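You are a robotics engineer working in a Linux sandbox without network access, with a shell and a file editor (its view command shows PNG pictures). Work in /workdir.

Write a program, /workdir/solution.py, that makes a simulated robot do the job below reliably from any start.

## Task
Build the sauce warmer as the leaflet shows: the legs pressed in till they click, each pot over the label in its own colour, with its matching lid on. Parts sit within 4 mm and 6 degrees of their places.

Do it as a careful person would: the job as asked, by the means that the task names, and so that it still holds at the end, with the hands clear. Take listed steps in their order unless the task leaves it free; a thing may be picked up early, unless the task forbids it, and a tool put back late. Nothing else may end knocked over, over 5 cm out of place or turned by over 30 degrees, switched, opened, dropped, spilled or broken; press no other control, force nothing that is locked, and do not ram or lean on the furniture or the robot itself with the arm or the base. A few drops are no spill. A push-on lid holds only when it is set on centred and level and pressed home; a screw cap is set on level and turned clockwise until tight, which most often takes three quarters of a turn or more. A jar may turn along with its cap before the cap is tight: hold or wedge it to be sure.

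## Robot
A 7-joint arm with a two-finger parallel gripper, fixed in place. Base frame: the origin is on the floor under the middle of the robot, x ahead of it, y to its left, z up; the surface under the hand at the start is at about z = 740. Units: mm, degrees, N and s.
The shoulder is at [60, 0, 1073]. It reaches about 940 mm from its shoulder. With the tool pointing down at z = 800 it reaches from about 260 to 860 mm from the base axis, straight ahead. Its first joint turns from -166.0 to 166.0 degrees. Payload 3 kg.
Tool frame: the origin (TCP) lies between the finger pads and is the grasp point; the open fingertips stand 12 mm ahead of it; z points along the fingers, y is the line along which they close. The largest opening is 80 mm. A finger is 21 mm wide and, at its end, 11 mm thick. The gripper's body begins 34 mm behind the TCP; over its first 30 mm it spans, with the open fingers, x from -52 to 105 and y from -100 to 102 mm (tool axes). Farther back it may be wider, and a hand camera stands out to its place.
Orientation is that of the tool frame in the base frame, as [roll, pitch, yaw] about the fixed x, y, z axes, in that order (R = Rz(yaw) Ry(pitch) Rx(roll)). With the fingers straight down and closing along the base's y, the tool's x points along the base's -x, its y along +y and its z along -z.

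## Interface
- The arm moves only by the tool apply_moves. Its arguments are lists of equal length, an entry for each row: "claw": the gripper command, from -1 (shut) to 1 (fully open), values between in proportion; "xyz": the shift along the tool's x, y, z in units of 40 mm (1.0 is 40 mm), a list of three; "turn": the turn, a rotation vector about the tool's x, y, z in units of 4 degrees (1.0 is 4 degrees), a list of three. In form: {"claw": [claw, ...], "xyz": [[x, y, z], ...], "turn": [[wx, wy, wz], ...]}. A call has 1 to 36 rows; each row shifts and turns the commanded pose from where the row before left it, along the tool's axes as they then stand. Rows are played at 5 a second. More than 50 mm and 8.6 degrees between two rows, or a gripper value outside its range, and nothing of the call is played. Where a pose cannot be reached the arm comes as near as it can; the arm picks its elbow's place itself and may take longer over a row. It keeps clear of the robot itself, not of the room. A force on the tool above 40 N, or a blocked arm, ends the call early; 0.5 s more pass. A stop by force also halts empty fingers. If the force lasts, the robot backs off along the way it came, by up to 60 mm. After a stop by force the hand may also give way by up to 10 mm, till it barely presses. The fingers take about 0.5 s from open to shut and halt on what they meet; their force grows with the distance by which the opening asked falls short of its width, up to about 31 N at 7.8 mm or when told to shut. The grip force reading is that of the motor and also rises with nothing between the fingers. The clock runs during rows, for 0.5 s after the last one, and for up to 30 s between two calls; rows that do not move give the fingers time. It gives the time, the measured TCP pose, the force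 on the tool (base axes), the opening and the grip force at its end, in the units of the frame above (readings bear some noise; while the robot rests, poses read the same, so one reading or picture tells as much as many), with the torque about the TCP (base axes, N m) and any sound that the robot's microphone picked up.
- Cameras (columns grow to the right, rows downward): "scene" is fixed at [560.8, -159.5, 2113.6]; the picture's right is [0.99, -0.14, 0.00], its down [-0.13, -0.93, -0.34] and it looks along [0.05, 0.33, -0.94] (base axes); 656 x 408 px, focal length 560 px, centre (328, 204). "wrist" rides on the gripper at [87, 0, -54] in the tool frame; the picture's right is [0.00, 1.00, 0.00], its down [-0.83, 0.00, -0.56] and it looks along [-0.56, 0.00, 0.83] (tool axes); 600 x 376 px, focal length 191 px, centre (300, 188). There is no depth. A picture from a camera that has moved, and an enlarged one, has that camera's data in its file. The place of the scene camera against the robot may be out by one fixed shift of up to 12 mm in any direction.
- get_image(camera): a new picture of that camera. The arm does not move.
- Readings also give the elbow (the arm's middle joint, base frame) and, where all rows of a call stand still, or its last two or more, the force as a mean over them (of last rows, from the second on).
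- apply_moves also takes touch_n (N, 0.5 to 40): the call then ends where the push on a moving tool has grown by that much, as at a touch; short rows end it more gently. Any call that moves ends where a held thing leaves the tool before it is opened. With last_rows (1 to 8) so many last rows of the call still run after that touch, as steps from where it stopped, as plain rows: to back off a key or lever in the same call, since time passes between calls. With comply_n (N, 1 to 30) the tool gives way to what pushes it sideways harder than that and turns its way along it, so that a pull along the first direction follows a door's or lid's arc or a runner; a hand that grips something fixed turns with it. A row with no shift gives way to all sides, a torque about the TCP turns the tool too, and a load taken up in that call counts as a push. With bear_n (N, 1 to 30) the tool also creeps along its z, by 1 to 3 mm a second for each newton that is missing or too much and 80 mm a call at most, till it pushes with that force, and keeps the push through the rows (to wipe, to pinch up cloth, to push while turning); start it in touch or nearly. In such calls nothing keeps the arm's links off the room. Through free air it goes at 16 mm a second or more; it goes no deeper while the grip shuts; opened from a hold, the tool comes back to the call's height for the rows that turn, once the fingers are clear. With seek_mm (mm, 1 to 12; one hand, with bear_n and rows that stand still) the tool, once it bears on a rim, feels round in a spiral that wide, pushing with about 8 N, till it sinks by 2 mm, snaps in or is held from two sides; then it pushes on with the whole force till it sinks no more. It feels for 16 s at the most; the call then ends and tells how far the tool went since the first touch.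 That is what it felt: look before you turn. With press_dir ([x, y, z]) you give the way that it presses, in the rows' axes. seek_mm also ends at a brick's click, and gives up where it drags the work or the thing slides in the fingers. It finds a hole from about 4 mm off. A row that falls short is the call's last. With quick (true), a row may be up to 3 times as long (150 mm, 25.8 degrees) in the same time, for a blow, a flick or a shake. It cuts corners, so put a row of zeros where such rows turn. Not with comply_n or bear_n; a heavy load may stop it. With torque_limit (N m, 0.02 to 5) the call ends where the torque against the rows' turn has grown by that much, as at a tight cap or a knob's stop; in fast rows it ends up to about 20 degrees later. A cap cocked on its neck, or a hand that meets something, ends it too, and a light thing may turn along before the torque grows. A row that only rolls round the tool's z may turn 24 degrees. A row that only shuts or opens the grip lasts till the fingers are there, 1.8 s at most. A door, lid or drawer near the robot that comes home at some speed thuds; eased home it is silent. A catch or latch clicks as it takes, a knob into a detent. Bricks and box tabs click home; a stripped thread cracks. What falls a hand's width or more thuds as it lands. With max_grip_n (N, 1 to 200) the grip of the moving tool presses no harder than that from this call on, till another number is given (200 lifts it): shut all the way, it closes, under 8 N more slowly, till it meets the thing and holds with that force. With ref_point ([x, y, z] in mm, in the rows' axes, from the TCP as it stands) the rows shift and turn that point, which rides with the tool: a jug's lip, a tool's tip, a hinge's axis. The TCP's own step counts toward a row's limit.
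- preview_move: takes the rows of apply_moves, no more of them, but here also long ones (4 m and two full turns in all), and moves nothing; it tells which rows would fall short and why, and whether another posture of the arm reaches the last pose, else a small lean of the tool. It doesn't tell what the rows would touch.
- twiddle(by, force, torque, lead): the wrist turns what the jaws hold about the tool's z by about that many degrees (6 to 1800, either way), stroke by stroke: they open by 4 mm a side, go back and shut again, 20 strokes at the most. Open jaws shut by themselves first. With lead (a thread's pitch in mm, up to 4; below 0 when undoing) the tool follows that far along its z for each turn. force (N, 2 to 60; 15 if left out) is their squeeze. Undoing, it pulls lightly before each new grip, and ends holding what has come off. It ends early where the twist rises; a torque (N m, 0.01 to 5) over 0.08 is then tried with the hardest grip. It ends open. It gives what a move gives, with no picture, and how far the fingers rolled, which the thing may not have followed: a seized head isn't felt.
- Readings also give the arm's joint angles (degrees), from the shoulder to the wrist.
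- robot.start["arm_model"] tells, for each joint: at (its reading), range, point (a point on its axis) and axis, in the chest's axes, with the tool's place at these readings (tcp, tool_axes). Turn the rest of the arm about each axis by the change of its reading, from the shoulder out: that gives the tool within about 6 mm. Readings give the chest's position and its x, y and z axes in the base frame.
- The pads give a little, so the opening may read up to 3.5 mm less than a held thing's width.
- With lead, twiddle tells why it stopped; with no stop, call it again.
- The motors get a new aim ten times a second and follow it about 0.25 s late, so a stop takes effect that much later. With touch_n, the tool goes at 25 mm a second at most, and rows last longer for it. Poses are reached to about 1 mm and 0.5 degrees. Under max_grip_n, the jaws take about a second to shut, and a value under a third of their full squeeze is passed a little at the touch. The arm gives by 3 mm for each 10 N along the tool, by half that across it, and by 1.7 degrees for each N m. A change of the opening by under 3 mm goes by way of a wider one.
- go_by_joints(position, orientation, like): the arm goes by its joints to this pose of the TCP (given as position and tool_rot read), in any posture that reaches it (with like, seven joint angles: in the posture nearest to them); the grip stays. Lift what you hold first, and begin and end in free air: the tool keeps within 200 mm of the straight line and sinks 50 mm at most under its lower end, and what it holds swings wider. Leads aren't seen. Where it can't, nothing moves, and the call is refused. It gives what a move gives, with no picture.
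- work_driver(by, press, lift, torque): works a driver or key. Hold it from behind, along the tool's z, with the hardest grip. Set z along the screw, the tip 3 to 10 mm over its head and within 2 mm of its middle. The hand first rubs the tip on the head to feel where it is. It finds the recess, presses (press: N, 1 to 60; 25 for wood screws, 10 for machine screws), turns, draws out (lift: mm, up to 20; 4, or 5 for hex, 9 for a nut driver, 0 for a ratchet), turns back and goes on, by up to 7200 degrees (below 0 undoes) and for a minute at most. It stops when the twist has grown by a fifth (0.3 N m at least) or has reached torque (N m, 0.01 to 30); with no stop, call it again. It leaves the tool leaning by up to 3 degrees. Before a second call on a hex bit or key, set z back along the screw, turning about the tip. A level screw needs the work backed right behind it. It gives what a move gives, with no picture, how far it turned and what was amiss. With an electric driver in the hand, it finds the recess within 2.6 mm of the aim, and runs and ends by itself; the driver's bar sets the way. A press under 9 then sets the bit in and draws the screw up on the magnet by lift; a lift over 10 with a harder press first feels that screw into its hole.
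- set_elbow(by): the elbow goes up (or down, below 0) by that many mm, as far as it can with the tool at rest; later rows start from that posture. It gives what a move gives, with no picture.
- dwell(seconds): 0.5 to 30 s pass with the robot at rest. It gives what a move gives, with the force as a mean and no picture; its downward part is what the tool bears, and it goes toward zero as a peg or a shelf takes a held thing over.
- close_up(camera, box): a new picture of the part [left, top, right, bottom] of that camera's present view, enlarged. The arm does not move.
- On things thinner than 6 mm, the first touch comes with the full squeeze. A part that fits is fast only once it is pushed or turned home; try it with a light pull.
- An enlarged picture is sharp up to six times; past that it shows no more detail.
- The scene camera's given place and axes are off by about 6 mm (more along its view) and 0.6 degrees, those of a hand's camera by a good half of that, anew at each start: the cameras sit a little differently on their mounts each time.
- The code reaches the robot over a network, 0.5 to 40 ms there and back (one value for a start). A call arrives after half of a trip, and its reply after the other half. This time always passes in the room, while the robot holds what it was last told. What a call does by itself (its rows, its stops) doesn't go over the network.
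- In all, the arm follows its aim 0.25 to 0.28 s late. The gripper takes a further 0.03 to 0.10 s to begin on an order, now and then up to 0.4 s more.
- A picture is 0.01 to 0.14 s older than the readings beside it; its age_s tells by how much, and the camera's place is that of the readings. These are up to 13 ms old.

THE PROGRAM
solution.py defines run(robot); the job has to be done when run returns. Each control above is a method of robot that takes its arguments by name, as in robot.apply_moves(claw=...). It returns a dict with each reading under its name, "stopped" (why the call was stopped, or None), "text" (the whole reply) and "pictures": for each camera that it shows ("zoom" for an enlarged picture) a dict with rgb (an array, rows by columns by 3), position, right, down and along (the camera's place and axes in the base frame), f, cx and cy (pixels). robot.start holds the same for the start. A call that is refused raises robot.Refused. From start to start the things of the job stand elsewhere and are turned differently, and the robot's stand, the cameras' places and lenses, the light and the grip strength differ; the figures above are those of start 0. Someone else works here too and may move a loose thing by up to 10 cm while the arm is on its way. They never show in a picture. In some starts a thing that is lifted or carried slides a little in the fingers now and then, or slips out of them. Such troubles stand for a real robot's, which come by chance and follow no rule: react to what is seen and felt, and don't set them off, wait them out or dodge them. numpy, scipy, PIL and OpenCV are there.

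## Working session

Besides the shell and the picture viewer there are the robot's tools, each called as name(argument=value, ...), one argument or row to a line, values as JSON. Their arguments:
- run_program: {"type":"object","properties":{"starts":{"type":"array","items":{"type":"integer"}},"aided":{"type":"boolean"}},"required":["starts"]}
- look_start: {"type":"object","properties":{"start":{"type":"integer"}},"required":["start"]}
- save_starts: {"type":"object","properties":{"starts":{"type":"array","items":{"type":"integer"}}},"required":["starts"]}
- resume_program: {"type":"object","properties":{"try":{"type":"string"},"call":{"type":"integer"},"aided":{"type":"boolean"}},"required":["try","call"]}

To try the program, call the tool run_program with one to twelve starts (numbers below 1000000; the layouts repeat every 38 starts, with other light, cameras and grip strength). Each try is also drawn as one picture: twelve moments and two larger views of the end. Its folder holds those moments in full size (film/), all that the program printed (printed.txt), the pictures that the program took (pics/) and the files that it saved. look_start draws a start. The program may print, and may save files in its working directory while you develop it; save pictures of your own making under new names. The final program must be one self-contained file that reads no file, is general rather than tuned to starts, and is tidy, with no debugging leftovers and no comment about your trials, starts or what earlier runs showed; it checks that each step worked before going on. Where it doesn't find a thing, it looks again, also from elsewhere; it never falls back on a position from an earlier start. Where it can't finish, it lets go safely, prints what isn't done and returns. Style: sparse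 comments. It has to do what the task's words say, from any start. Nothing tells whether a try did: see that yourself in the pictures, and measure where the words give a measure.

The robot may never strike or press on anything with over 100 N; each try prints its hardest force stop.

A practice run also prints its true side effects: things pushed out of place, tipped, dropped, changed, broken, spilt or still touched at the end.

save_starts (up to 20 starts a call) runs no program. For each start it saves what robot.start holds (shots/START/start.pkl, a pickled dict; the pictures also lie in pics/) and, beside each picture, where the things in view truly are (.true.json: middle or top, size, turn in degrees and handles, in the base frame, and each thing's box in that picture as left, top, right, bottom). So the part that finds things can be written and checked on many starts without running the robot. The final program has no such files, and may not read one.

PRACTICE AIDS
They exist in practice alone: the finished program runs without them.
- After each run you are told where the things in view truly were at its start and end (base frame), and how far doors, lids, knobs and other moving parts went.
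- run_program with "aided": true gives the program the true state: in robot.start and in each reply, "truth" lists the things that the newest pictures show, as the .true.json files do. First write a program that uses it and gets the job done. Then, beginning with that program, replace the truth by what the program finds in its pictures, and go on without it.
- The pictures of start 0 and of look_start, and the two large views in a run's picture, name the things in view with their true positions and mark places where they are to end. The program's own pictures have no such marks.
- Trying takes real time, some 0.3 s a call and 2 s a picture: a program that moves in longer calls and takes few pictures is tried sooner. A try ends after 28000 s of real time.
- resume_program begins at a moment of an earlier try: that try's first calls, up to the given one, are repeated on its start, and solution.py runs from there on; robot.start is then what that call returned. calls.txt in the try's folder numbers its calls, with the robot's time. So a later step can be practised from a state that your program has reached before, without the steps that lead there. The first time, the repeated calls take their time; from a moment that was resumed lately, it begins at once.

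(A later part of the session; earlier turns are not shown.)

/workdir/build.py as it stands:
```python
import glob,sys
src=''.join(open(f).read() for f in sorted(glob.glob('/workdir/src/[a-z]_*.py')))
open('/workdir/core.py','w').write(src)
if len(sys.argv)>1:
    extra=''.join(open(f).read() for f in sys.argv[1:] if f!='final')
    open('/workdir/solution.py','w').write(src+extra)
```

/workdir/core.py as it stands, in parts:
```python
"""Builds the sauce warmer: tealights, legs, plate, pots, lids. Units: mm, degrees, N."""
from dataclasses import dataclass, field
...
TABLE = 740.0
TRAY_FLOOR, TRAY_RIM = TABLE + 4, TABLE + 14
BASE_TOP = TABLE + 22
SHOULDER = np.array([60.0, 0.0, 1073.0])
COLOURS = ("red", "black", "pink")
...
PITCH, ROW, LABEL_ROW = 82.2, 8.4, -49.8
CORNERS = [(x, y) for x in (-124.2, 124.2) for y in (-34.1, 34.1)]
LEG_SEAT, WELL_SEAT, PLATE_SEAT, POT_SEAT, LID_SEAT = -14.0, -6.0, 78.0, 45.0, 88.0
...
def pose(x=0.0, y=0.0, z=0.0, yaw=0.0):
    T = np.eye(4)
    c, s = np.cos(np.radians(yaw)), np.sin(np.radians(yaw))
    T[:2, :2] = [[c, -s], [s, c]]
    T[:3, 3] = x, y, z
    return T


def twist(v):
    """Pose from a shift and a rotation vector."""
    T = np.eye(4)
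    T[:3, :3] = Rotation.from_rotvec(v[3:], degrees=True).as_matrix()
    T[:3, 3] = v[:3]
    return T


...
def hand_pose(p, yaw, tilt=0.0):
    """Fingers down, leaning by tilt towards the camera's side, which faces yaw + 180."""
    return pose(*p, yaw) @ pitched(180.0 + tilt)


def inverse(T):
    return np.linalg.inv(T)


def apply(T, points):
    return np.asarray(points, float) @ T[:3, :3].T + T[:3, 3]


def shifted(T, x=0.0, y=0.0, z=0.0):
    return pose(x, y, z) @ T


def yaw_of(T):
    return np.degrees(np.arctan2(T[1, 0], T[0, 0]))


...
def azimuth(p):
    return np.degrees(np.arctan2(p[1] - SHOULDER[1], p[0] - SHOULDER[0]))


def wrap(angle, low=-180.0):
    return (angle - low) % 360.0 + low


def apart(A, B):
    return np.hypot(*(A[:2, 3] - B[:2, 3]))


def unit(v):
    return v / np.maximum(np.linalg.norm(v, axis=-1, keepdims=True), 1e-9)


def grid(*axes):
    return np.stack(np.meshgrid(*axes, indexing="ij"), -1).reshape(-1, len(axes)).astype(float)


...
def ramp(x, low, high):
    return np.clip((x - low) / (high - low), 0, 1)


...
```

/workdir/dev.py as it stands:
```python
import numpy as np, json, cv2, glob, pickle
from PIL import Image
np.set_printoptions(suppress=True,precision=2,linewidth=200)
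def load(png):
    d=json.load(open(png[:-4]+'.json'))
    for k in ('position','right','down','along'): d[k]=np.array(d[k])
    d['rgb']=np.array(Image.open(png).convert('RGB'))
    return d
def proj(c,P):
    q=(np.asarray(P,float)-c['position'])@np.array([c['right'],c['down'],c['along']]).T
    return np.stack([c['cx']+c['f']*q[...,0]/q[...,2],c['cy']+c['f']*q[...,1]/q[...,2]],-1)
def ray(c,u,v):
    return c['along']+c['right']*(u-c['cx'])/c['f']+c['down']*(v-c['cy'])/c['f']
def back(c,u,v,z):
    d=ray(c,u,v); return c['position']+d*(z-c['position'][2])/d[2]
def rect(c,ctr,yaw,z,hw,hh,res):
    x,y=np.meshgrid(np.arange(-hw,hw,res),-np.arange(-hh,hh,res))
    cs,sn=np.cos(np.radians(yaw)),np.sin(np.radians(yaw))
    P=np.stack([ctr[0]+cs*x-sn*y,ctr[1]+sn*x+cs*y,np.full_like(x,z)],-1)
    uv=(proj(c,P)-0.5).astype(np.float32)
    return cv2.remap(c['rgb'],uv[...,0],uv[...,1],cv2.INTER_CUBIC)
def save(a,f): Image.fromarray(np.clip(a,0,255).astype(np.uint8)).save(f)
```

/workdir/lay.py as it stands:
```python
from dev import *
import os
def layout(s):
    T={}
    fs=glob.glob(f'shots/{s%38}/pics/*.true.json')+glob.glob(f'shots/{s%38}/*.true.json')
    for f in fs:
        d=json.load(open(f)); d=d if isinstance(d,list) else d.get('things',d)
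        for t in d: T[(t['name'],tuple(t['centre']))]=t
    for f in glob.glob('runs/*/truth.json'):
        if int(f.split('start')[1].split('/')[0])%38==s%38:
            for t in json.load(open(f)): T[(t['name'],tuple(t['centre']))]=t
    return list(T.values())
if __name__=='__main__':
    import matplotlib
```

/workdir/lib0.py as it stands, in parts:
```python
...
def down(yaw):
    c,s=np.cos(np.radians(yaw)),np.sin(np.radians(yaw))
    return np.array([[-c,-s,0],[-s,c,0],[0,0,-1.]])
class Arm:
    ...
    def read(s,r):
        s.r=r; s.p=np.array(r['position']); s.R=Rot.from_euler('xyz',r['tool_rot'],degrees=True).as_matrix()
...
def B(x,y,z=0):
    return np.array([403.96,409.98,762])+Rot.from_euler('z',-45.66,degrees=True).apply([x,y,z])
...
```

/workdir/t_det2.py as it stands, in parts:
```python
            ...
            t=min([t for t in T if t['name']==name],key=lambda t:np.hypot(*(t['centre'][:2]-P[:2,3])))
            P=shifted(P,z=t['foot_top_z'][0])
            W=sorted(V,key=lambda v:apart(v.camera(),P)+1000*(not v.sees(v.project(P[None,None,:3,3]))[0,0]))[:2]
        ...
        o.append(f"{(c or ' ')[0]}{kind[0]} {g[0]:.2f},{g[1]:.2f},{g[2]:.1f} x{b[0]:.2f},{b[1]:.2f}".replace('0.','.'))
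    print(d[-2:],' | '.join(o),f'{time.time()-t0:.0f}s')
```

```bash
cd /workdir; cat > src/d_planner.py <<'E'


# ---------------------------------------------------------------- clearance and reach
# A solid is a row: x, y, yaw, half length, half width, rounding, height of its top.

def solid(T, half_x, half_y, top, x=0.0, y=0.0, rounding=0.0):
    return (*apply(T, (x, y, 0))[:2], np.radians(yaw_of(T)), half_x, half_y, rounding, top)


def post(T, radius, top, x=0.0, y=0.0):
    return solid(T, 0, 0, top, x, y, radius)


def balls(points, radius):
    return np.column_stack([points, np.full(len(points), radius)])


def shell(xs, ys, zs, radius):
    """Balls lining a box from the inside."""
    axes = [np.linspace(a + radius, b - radius, int(np.ceil((b - a - 2 * radius) / (1.2 * radius))) + 1)
            for a, b in (xs, ys, zs)]
    p = grid(*axes)
    return balls(p[((p == p.min(0)) | (p == p.max(0))).any(1)], radius * 1.15)


HAND = np.vstack([
    shell((-32, 32), (-100, 102), (-70, -34), 10), shell((-32, 32), (-100, 102), (-130, -60), 24),
    shell((-52, -29), (-17, 17), (-84, -46), 8), shell((78, 114), (-14, 14), (-85, -49), 8),
    balls(np.linspace((30, 0, -97), (90, 0, -72), 5), 16), balls([(0, 0, -145), (0, 0, -175)], 50),
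    balls([(0, 0, -215), (0, 0, -245)], 56)])


def finger_balls(gap):
    tip = shell((-10.5, 10.5), (gap / 2, gap / 2 + 11), (-8, 12), 2.5)
    root = [shell((-10.5, 10.5), (gap / 2 + a, gap / 2 + b), z, 5) for a, b, z in ((2, 19, (-21, -8)), (6, 27, (-34, -21)))]
    side = np.vstack([tip] + root)
    return np.vstack([side, side * (1, -1, 1, 1)])


def wrist_of(T):
    """The wrist's centre, its distance from the shoulder, and the last joint's angle."""
    flange = T[:3, 3] - 207 * T[:3, 2]
    out = flange - SHOULDER
    out = unit(out - (out @ T[:3, 2]) * T[:3, 2])
    centre = flange - 88 * out
    roll = np.degrees(np.arctan2(out @ T[:3, 1], -out @ T[:3, 0]))
    return centre, np.linalg.norm(centre - SHOULDER), wrap(roll, -225.0)


def strain(T):
    """0 for an easy pose, growing towards the arm's limits, infinite beyond them."""
    _, stretch, roll = wrist_of(T)
    if not (230 < stretch < 710 and -196 < roll < 106) or apart(T, pose(*SHOULDER)) < 235:
        return np.inf
    return 3 * ramp(stretch, 680, 710) + ramp(abs(roll + 45), 120, 150)


def clearance(T, gap, solids, load=None):
    """Least distance between the solids and the hand, the wrist and what is held."""
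    body = np.vstack([HAND, finger_balls(gap)] + ([] if load is None else [load]))
    wrist = wrist_of(T)[0]
    points = np.vstack([apply(T, body[:, :3]), wrist, wrist + unit(SHOULDER + (0, 0, 200) - wrist) * 90])
    radii = np.r_[body[:, 3], 65, 60]
    room = (points[:len(HAND), 2] - radii[:len(HAND)]).min() - TRAY_FLOOR
    reach = np.hypot(*(solids[:, :2] - T[:2, 3]).T) - np.hypot(solids[:, 3], solids[:, 4]) - solids[:, 5]
    s = solids[(reach < 300) & (solids[:, 6] > points[:, 2].min() - 40)]
    if not len(s):
        return min(room, 40.0)
    dx, dy = points[:, :1] - s[:, 0], points[:, 1:2] - s[:, 1]
    cos, sin = np.cos(s[:, 2]), np.sin(s[:, 2])
    a, b = abs(dx * cos + dy * sin) - s[:, 3], abs(dy * cos - dx * sin) - s[:, 4]
    level = np.hypot(np.maximum(a, 0), np.maximum(b, 0)) + np.minimum(np.maximum(a, b), 0) - s[:, 5]
    above = points[:, 2:] - s[:, 6]
    distance = np.hypot(np.maximum(level, 0), np.maximum(above, 0)) + np.minimum(np.maximum(level, above), 0)
    return min(room, (distance - radii[:, None]).min())


def crowding(room):
    return np.inf if room < -1.0 else 12 * np.exp(-room / 3.5)


def between(A, B, share):
    """A pose on the way from A to B that turns the hand the way its last joint allows."""
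    def split(T):
        yaw = np.degrees(np.arctan2(-T[0, 1], T[1, 1]))
        rest = Rotation.from_matrix((inverse(hand_pose((0, 0, 0), yaw)) @ T)[:3, :3]).as_rotvec(degrees=True)
        roll = wrist_of(T)[2]
        near = azimuth(A[:3, 3]) + wrap(azimuth(T[:3, 3]) - azimuth(A[:3, 3])) - roll
        return np.r_[T[:3, 3], near + wrap(yaw - near), rest]

    v = split(A) * (1 - share) + split(B) * share
    return hand_pose(v[:3], v[3]) @ twist(np.r_[0, 0, 0, v[4:]])


def path(A, B, step):
    turn = sum(turn_between(between(A, B, k / 4), between(A, B, (k + 1) / 4)) for k in range(4))
    n = int(max(np.linalg.norm(A[:3, 3] - B[:3, 3]) / step, turn / 8)) + 1
    return [between(A, B, (k + 1) / n) for k in range(n)]


def turn_between(A, B):
    return np.degrees(np.arccos(np.clip((np.trace(A[:3, :3].T @ B[:3, :3]) - 1) / 2, -1, 1)))


def route(A, B, gap, solids, load=None):
    """Corner poses of a low, clear way from A to B: up, across (round the leaflet if need be), down."""
    def clear(P, Q):
        return all(wrist_of(T)[1] < 713 and clearance(T, gap, solids, load) > 12 for T in [P] + path(P, Q, 20)[::-1])

    options = [(rise + 0.6 * pull, rise, pull) for rise in (0, 20, 40, 60, 85, 110, 140, 180, 230, 290) for pull in (0, 70, 150)]
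    for _, rise, pull in sorted(options):
        z = max(min(A[2, 3], B[2, 3]) + rise, A[2, 3] * (rise > 0), B[2, 3] * (rise > 0))
        corners = [shifted(T, z=max(z - T[2, 3], 0)) for T in (A, B)]
        if pull:
            middle = between(*corners, 0.5)
            corners.insert(1, shifted(middle, *(unit(SHOULDER[:2] - middle[:2, 3]) * pull)))
        if all(clear(P, Q) for P, Q in zip(corners, corners[1:])):
            return corners + [B]
    return [shifted(T, z=max(1060 - T[2, 3], 0)) for T in (A, B)] + [B]


# ---------------------------------------------------------------- parts and grips

@dataclass(frozen=True)
class Kind:
    tiers: tuple        # radius and top of each section
    tips: tuple         # heights on the part at which the fingertips may stand, best first
    width: float
    openings: tuple


KINDS = {
    "tealight": Kind(((18.5, 16),), (8.5, 10.6), 36.4, (52, 45)),
    "leg": Kind(((6, 104),), (66,), 11.3, (28,)),
    "plate": Kind((), (-8,), 29.8, (44,)),
    "pot": Kind(((29, 50),), (39.5,), 56.0, (76, 68)),
    "lid": Kind(((27, 12), (8, 30)), (14.5,), 14.7, (34,)),
}


@dataclass(eq=False)
class Part:
    kind: str
    colour: str
    T: np.ndarray = None
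    seat: int = None

    @property
    def name(self):
        return f"{self.colour} {self.kind}".strip()

    def solids(self):
        z = self.T[2, 3]
        if self.kind == "plate":
            return [solid(self.T, 135, 45, z + 5)]
        return [post(self.T, r, z + top) for r, top in KINDS[self.kind].tiers]

    def balls(self, held):
        if self.kind == "plate":
            body = shell((-138, 138), (-48, 48), (0, 20), 10)
        else:
            r = KINDS[self.kind].tiers[0][0]
            body = shell((-r, r), (-r, r), (0, 12), 6) * (0.85, 0.85, 1, 1)
        return np.column_stack([apply(held, body[:, :3]), body[:, 3]])


@dataclass(eq=False)
class Grip:
    local: np.ndarray   # the tool in the part's frame
    width: float
    opening: float
    cost: float
    tool: np.ndarray = field(default=None)


def grips_for(kind):
    spec = KINDS[kind]
    for tilt in (0, 8, 15, 22, 30, 37, 44, -8, -15, -22, -30):
        drop = 12 * np.cos(np.radians(tilt)) + 10.5 * abs(np.sin(np.radians(tilt)))
        cost = abs(tilt) / (12 if tilt > 0 else 6) * (2 if kind in ("leg", "plate") else 1)
        if kind == "plate":
            for side, yaw in grid((-1, 1), (0, 180)):
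                yield Grip(hand_pose((side * PITCH / 2, 0, 4), yaw + 90, tilt), 29.8, 44, cost)
                yield Grip(hand_pose((0, side * 35.5, 4), yaw, tilt), 18.7, 34, cost + 3)
            continue
        for i, tip in enumerate(spec.tips):
            for j, opening in enumerate(spec.openings):
                yield Grip(hand_pose((0, 0, tip + drop), 0, tilt), spec.width, opening, cost + 2 * i + j)


def turns_of(kind, turning=True):
    if kind == "plate":
        return (0, 180) if turning else (0,)
    return np.arange(0, 360, 7.5)


def best_pose(place, local, turns, gap, solids, near=None):
    """Cheapest tool pose that has local at place, trying these turns about the vertical."""
    options = []
    for turn in turns:
        T = place @ pose(yaw=turn) @ local
        roll = wrist_of(T)[2]
        options.append((strain(T) + abs(roll - (0 if near is None else near)) / 150, turn, T))
    best = (np.inf, None)
    for cost, _, T in sorted(options, key=lambda o: o[:2]):
        if cost >= best[0]:
            break
        best = min(best, (cost + crowding(clearance(T, gap, solids)), T), key=lambda o: o[0])
    return best


def plan_grip(part, seat, solids):
    """Best grip that can both take the part where it lies and, if seat is given, put it there."""
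    best = (np.inf, None)
    for grip in sorted(grips_for(part.kind), key=lambda g: g.cost):
        if grip.cost >= best[0]:
            break
        cost, grip.tool = best_pose(part.T, grip.local, turns_of(part.kind, False), grip.opening, solids)
        if seat is not None and cost + grip.cost < best[0]:
            cost += best_pose(seat, grip.local, turns_of(part.kind), grip.width + 10, solids, wrist_of(grip.tool)[2])[0]
        best = min(best, (cost + grip.cost, grip), key=lambda o: o[0])
    return best


class World:
    def __init__(self):
        self.base = self.rack = self.leaflet = None
        self.trays, self.parts, self.labels = [], [], list(COLOURS)

    def every(self, kind, colour=None):
        return [p for p in self.parts if p.kind == kind and colour in (None, p.colour)]

    def seated(self, kind):
        return {p.seat: p for p in self.every(kind) if p.seat is not None}

    def floor(self, T):
        inside = any((abs((inverse(tray) @ T)[:2, 3]) < (116, 156)).all() for tray in self.trays)
        return TRAY_FLOOR if inside else TABLE

    def seat(self, kind, k, measured=True):
        x = (k - 1) * PITCH
        if kind == "leg":
            return self.base @ pose(CORNERS[k][0], CORNERS[k][1] + ROW, LEG_SEAT)
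        if kind == "plate":
            return self.base @ pose(0, ROW, PLATE_SEAT)
        place = self.base @ pose(x, ROW, {"tealight": WELL_SEAT, "pot": POT_SEAT, "lid": LID_SEAT}[kind])
        if measured and kind == "pot" and self.seated("plate"):
            plate = self.seated("plate")[0].T
            place[:2, 3] = min((apply(plate, (s * x, 0, 0)) for s in (-1, 1)), key=lambda p: np.linalg.norm(p - place[:3, 3]))[:2]
        if measured and kind == "lid" and k in self.seated("pot"):
            place[:2, 3] = self.seated("pot")[k].T[:2, 3]
        return place

    def solids(self, without=None, finished=False):
        found = []
        if self.base is not None:
            found.append(solid(self.base, 145, 63.5, BASE_TOP))
        if self.rack is not None:
            found.append(solid(self.rack, 110, 13, self.rack[2, 3]))
        if self.leaflet is not None:
            found += [solid(self.leaflet, 214, 60, TABLE + h, y=53 + 0.5 * (h - 12)) for h in range(12, 277, 12)]
            found.append(solid(self.leaflet, 1500, 50, 2000, y=245))
        for tray in self.trays:
            found += [solid(tray, 3, 160, TRAY_RIM, x=s * 117.5) for s in (-1, 1)]
            found += [solid(tray, 120, 3, TRAY_RIM, y=s * 157.5) for s in (-1, 1)]
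        for part in self.parts:
            if part is not without and part.T is not None:
                found += part.solids()
        if finished:
            found.append(solid(self.base, 135, 45, BASE_TOP + 90, y=ROW))
            found += [s for k in range(3) for kind in ("pot", "lid") for s in Part(kind, "", self.seat(kind, k, False)).solids()]
        return np.array(found).reshape(-1, 7)
E
python3 build.py; cat > t_plan.py <<'E'
from core import *
from lay import layout
import time,sys,json
def world(L):
    w=World()
    for t in L:
        n=t['name']; T=pose(*t['centre'][:2],t['foot_top_z'][0],t['yaw'])
        if 'base' in n: w.base=shifted(T,z=22)
        elif 'tray' in n: w.trays.append(T)
        elif 'leaflet' in n: w.leaflet=T@pose(0,-96.5)
        else:
            k='plate' if 'plate' in n else 'leg' if 'leg' in n else 'lid' if 'lid' in n else 'pot' if 'pot' in n else 'tealight'
            p=Part(k,n.split()[0] if k in('pot','lid') else '',T)
            if not any(apart(q.T,T)<5 for q in w.parts): w.parts.append(p)
    return w
if __name__=='__main__':
  for s in range(38):
    w=world(layout(s)); o=[]; t0=time.time()
    if w.leaflet is None:
        pl=w.every('plate')[0].T; yaw=wrap(yaw_of(pl)-azimuth(w.base[:3,3]),-90)%180; 
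    for kind in ('tealight','leg','plate','pot','lid'):
        for k,p in enumerate(w.every(kind)):
            if p.colour: k=COLOURS.index(p.colour)
            seat=w.seat(kind,k); S=w.solids(p)
            c,g=plan_grip(p,seat,S)
            if g is None: o.append(f'{kind[:3]}:NONE')
            elif c>2.5:
                tilt=np.degrees(np.arcsin(g.tool[2,0]))
                o.append(f'{kind[:3]}:{c:.1f} t{tilt:.0f} c{clearance(g.tool,g.opening,S):.0f} r{apart(p.T,pose(60)):.0f}')
            p.T=seat; p.seat=k
    print(s,'L' if w.leaflet is not None else '-',' | '.join(o),f'{time.time()-t0:.0f}s')
E
python3 t_plan.py
```

```text
Still running in the background as job /tmp/bash_jobs.1000/5f4e14cf97e5 (pid 2395).
```

```bash
cat /tmp/bash_jobs.1000/5f4e14cf97e5/stdout; kill -- -$(cat /tmp/bash_jobs.1000/5f4e14cf97e5/pid); cd /workdir; timeout 60 python3 - <<'E'
from t_plan import *
w=world(layout(0)); p=w.every('tealight')[0]; S=w.solids(p)
T=hand_pose(p.T[:3,3]+(0,0,21),30)
print(len(HAND),len(finger_balls(50)),len(S))
t=time.time()
for i in range(20): c=clearance(T,52,S)
print((time.time()-t)/20,c,strain(T))
t=time.time()
for i in range(20): finger_balls(50)
print((time.time()-t)/20)
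t=time.time()
for i in range(200): strain(T)
print((time.time()-t)/200)
t=time.time();print(plan_grip(p,w.seat('tealight',0),S),time.time()-t)
E
```

```text
315 284 49
0.0034334778785705565 26.09696685672486 0.0
0.0008801698684692382
0.00014997124671936035
(np.float64(5.605400781094582), Grip(local=array([[-1. ,  0. ,  0. ,  0. ],
       [ 0. ,  1. ,  0. ,  0. ],
       [-0. ,  0. , -1. , 22.6],
       [ 0. ,  0. ,  0. ,  1. ]]), width=36.4, opening=52, cost=2.0, tool=array([[ -0.75,  -0.66,   0.  , 410.  ],
       [ -0.66,   0.75,   0.  , 295.  ],
       [ -0.  ,   0.  ,  -1.  , 762.6 ],
       [  0.  ,   0.  ,   0.  ,   1.  ]]))) 6.265261173248291
```

```bash
cd /workdir; python3 - <<'E'
s=open('src/d_planner.py').read()
a=s.index('def balls(points'); b=s.index('def between(')
s=s[:a]+'''def beads(points, radius):
    return np.column_stack([points, np.full(len(points), radius)])


def shell(xs, ys, zs, radius):
    """Beads lining a box from the inside."""
    p = grid(*(np.linspace(a + radius, b - radius, int(np.ceil((b - a - 2 * radius) / (1.5 * radius))) + 1)
               for a, b in (xs, ys, zs)))
    return beads(p[((p == p.min(0)) | (p == p.max(0))).any(1)], radius)


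HAND = np.vstack([
    shell((-32, 32), (-100, 102), (-64, -34), 7), shell((-32, 32), (-100, 102), (-130, -60), 20),
    shell((-52, -29), (-17, 17), (-84, -46), 7), shell((78, 114), (-14, 14), (-85, -49), 7),
    beads(np.linspace((30, 0, -97), (90, 0, -72), 5), 15), beads([(0, 0, -150), (0, 0, -175)], 46),
    beads([(0, 0, -220)], 54)])
FINGER = np.vstack([shell((-10.5, 10.5), (0, 11), (-8, 12), 2), shell((-10.5, 10.5), (2, 19), (-21, -8), 4),
                    shell((-10.5, 10.5), (6, 27), (-34, -21), 4)])


def wrist_of(T):
    """For one pose or many: the wrist's centre, its distance from the shoulder, the last joint's angle."""
    x, y, z, p = np.moveaxis(T[..., :3, :], -1, 0)
    out = p - 207 * z - SHOULDER
    out = unit(out - (out * z).sum(-1, keepdims=True) * z)
    centre = p - 207 * z - 88 * out
    roll = np.degrees(np.arctan2((out * y).sum(-1), -(out * x).sum(-1)))
    return centre, np.linalg.norm(centre - SHOULDER, axis=-1), wrap(roll, -225.0)


def strain(T):
    """0 for an easy pose, growing towards the arm's limits, infinite beyond them."""
    _, stretch, roll = wrist_of(T)
    radius = np.linalg.norm(T[..., :2, 3] - SHOULDER[:2], axis=-1)
    reached = (stretch > 230) & (stretch < 710) & (abs(roll + 45) < 151) & (radius > 235)
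    return np.where(reached, 3 * ramp(stretch, 680, 710) + ramp(abs(roll + 45), 120, 150), np.inf)


def clearance(poses, gap, solids, load=None):
    """Room between the solids and the hand with its load at each pose. Heights, being surer, count threefold."""
    finger = FINGER + (0, gap / 2, 0, 0)
    body = np.vstack([HAND, finger, finger * (1, -1, 1, 1)] + ([] if load is None else [load]))
    wrist = wrist_of(poses)[0][:, None]
    points = np.hstack([body[:, :3] @ poses[:, :3, :3].transpose(0, 2, 1) + poses[:, None, :3, 3],
                        wrist, wrist + unit(SHOULDER + (0, 0, 200) - wrist) * 90])
    radii = np.r_[body[:, 3], 60, 58]
    low = points[..., 2] - radii
    room, lowest = np.minimum(low[:, :len(HAND)].min(1) - TRAY_FLOOR - 3, 30.0), low.min(0)
    for x, y, yaw, half_x, half_y, rounding, top in solids:
        near = np.hypot(poses[:, 0, 3] - x, poses[:, 1, 3] - y) < np.hypot(half_x, half_y) + 330
        near = np.flatnonzero(near), np.flatnonzero(lowest < top + 10)
        if len(near[0]) and len(near[1]):
            q = abs((points[np.ix_(*near)][..., :2] - (x, y)) @ pose(yaw=yaw)[:2, :2]) - (half_x, half_y)
            level = np.hypot(*np.maximum(q, 0).T).T + np.minimum(q.max(-1), 0) - rounding - radii[near[1]]
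            room[near[0]] = np.minimum(room[near[0]], np.maximum(level, 3 * (low[np.ix_(*near)] - top)).min(1))
    return room


def crowding(room):
    return np.where(room < -1.0, np.inf, 12 * np.exp(-np.maximum(room, -1) / 3.0))


'''+s[b:]
s=s.replace("np.radians(yaw_of(T)), half_x","yaw_of(T), half_x")
s=s.replace('''        return all(wrist_of(T)[1] < 713 and clearance(T, gap, solids, load) > 12 for T in [P] + path(P, Q, 20)[::-1])
''','''        poses = np.array([P] + path(P, Q, 20))
        return wrist_of(poses)[1].max() < 713 and clearance(poses, gap, solids, load).min() > 15
''')
s=s.replace("def balls(self, held)","def beads(self, held)")
a=s.index('def best_pose'); b=s.index('def plan_grip')
s=s[:a]+'''def best_pose(place, local, turns, gap, solids, roll=0.0):
    """Cheapest tool pose that has local at place, of these turns about the vertical, and its cost."""
    poses = np.array([place @ pose(yaw=turn) @ local for turn in turns])
    cost = strain(poses) + abs(wrist_of(poses)[2] - roll) / 150
    reached = np.isfinite(cost)
    if reached.any():
        cost[reached] += crowding(clearance(poses[reached], gap, solids))
    return cost.min(), poses[cost.argmin()]


'''+s[b:]
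open('src/d_planner.py','w').write(s)
E
sed -i 's/clearance(g.tool,g.opening,S):.0f/clearance(g.tool[None],g.opening,S)[0]:.0f/; s/elif c>2.5/elif c>3.5/' t_plan.py; python3 build.py; timeout 500 python3 -u t_plan.py
```

```text
0 L pot:6.6 t44 c29 r868 | pot:4.8 t30 c30 r835 7s
1 -  2s
2 L pot:7.1 t44 c30 r872 9s
3 -  2s
4 -  2s
5 -  2s
6 L pla:4.8 t-8 c30 r821 9s
7 - tea:5.5 t-0 c3 r720 | pot:5.0 t30 c30 r844 | lid:4.1 t30 c17 r841 3s
8 L tea:10.8 t-30 c5 r855 | pot:4.7 t30 c30 r832 8s
9 - tea:5.4 t8 c14 r811 2s
10 -  2s
11 L  9s
12 -  2s
13 - pot:3.9 t15 c30 r798 2s
14 -  2s
15 - tea:3.8 t8 c5 r731 | pot:3.9 t15 c30 r800 2s
16 - pot:3.8 t15 c30 r795 2s
17 L  11s
18 - tea:4.8 t22 c7 r796 | lid:4.5 t37 c30 r850 3s
19 -  2s
20 - tea:7.5 t22 c4 r447 | pot:4.8 t30 c30 r834 3s
21 L tea:NONE | tea:7.6 t37 c10 r867 8s
22 - pot:3.9 t15 c30 r800 2s
23 - pot:3.8 t-0 c16 r750 | pot:5.7 t37 c30 r856 2s
24 L pot:8.6 t44 c14 r882 | lid:4.1 t37 c16 r843 7s
25 -  2s
26 L pot:6.5 t44 c30 r866 10s
27 - pot:4.4 t22 c30 r813 2s
28 -  2s
29 L  11s
30 -  2s
31 - pot:7.0 t44 c30 r871 2s
32 - pot:5.4 t37 c30 r853 2s
33 - pot:5.7 t37 c30 r856 2s
34 L pot:4.3 t-15 c25 r806 | pot:4.8 t30 c30 r829 7s
35 L tea:4.0 t30 c21 r832 10s
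36 -  2s
37 - pot:4.6 t22 c30 r829 2s
```

```bash
cd /workdir; sed -i 's/(stretch < 710)/(stretch < 714)/; s/3 \* ramp(stretch, 680, 710)/2.5 * ramp(stretch, 690, 714)/; s/solid(self.leaflet, 214, 60, TABLE + h, y=53 + 0.5 \* (h - 12))/solid(self.leaflet, 212, 60, TABLE + h, y=58 + 0.5 * (h - 12))/; s/wrist_of(poses)\[1\].max() < 713/wrist_of(poses)[1].max() < 715/' src/d_planner.py; python3 build.py; timeout 500 python3 - <<'E'
from t_plan import *
from dev import *
for s in (21,8):
    w=world(layout(s))
    for p in w.every('tealight'):
        S=w.solids(p); print(s,(inverse(w.leaflet)@p.T)[:3,3],apart(p.T,pose(60)),[(inverse(t)@p.T)[:2,3] for t in w.trays])
        if apart(p.T,pose(60))>800:
          for g in grips_for('tealight'):
            if g.opening==52 and g.cost%1<5:
                P=np.array([p.T@pose(yaw=t)@g.local for t in turns_of('tealight')]); ok=np.isfinite(strain(P))
                if ok.any(): print(' tilt',np.degrees(np.arcsin(P[0,2,0])).round(),g.local[2,3].round(1),clearance(P[ok],52,S).round(),wrist_of(P[ok])[1].min().round())
E
```

```text
21 [290.39  14.     0.  ] 871.6564690289404 [array([  4.95, 217.08]), array([682.33, 132.08])]
 tilt 30.0 24.1 [-18. -15.] 713.0
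 tilt 30.0 26.2 [-18. -14.  -3.] 713.0
 tilt 37.0 24.4 [-27. -23. -20. -17.  -9.   3.] 705.0
 tilt 37.0 26.5 [-27. -23. -18. -15.  -9.   3.] 704.0
 tilt 44.0 24.4 [-32. -30. -27. -21. -16.  -4.] 700.0
 tilt 44.0 26.5 [-32. -30. -27. -21. -16.  -4.] 700.0
 tilt -30.0 24.1 [-15. -19.] 713.0
 tilt -30.0 26.2 [-14.  -3. -19.] 713.0
21 [-136.81 -116.72    0.  ] 739.985134985832 [array([-428.51,  108.89]), array([238.92,  77.53])]
21 [434.28 -42.89   0.  ] 867.4122433998728 [array([145.66, 152.74]), array([814.15,  51.07])]
 tilt 30.0 24.1 [-0. -2.  6.  3.] 709.0
 tilt 30.0 26.2 [ 1. -1.  7.  4.] 709.0
 tilt 37.0 24.4 [ 1. -1. 10. 10.  6.  4.] 701.0
 tilt 37.0 26.5 [ 2. -1. 11. 11.  8.  5.] 700.0
 tilt 44.0 24.4 [-1. -2. 10. 10.  4. -1. -1.] 696.0
 tilt 44.0 26.5 [ 3.  0. 10. 11.  5.  5.  5.] 696.0
 tilt -30.0 24.1 [ 5.  3. -0. -2. -6. -5.] 709.0
 tilt -30.0 26.2 [ 7.  4.  1. -1. -4. -5.] 709.0
8 [ 391.83 -146.34    4.  ] 728.8689868556626 [array([747.78, -28.33]), array([70., 80.])]
8 [468.17 -46.2    0.  ] 854.6092674433153 [array([834.17,  63.29]), array([141., 184.])]
 tilt 22.0 23.6 [-14. -14. -14.  -6.] 712.0
 tilt 22.0 25.7 [-8. -8. -8. -6.] 711.0
 tilt 30.0 24.1 [ -9. -16. -26. -30. -26. -15.] 697.0
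 tilt 30.0 26.2 [ -8. -16. -23. -23. -23. -14.] 696.0
 tilt 37.0 24.4 [ -9. -15. -23. -28. -32. -27. -19.] 688.0
 tilt 37.0 26.5 [ -9. -15. -19. -28. -32. -23. -19.] 688.0
 tilt 44.0 24.4 [-11. -17. -23. -27. -35. -31. -28. -20.] 684.0
 tilt 44.0 26.5 [-11. -17. -21. -26. -35. -31. -28. -17.] 683.0
 tilt -22.0 23.6 [-14. -14. -14.  -6.] 712.0
 tilt -22.0 25.7 [-8. -8. -8. -6.] 711.0
 tilt -30.0 24.1 [ -9. -17. -26. -30. -26. -16. -11.  -6.  -4.   5.] 697.0
 tilt -30.0 26.2 [ -8. -17. -23. -23. -23. -16.  -8.   1.   1.   7.] 696.0
8 [   8.09 -341.52    0.  ] 410.0048780197621 [array([ 345.73, -182.33]), array([-303., -135.])]
```

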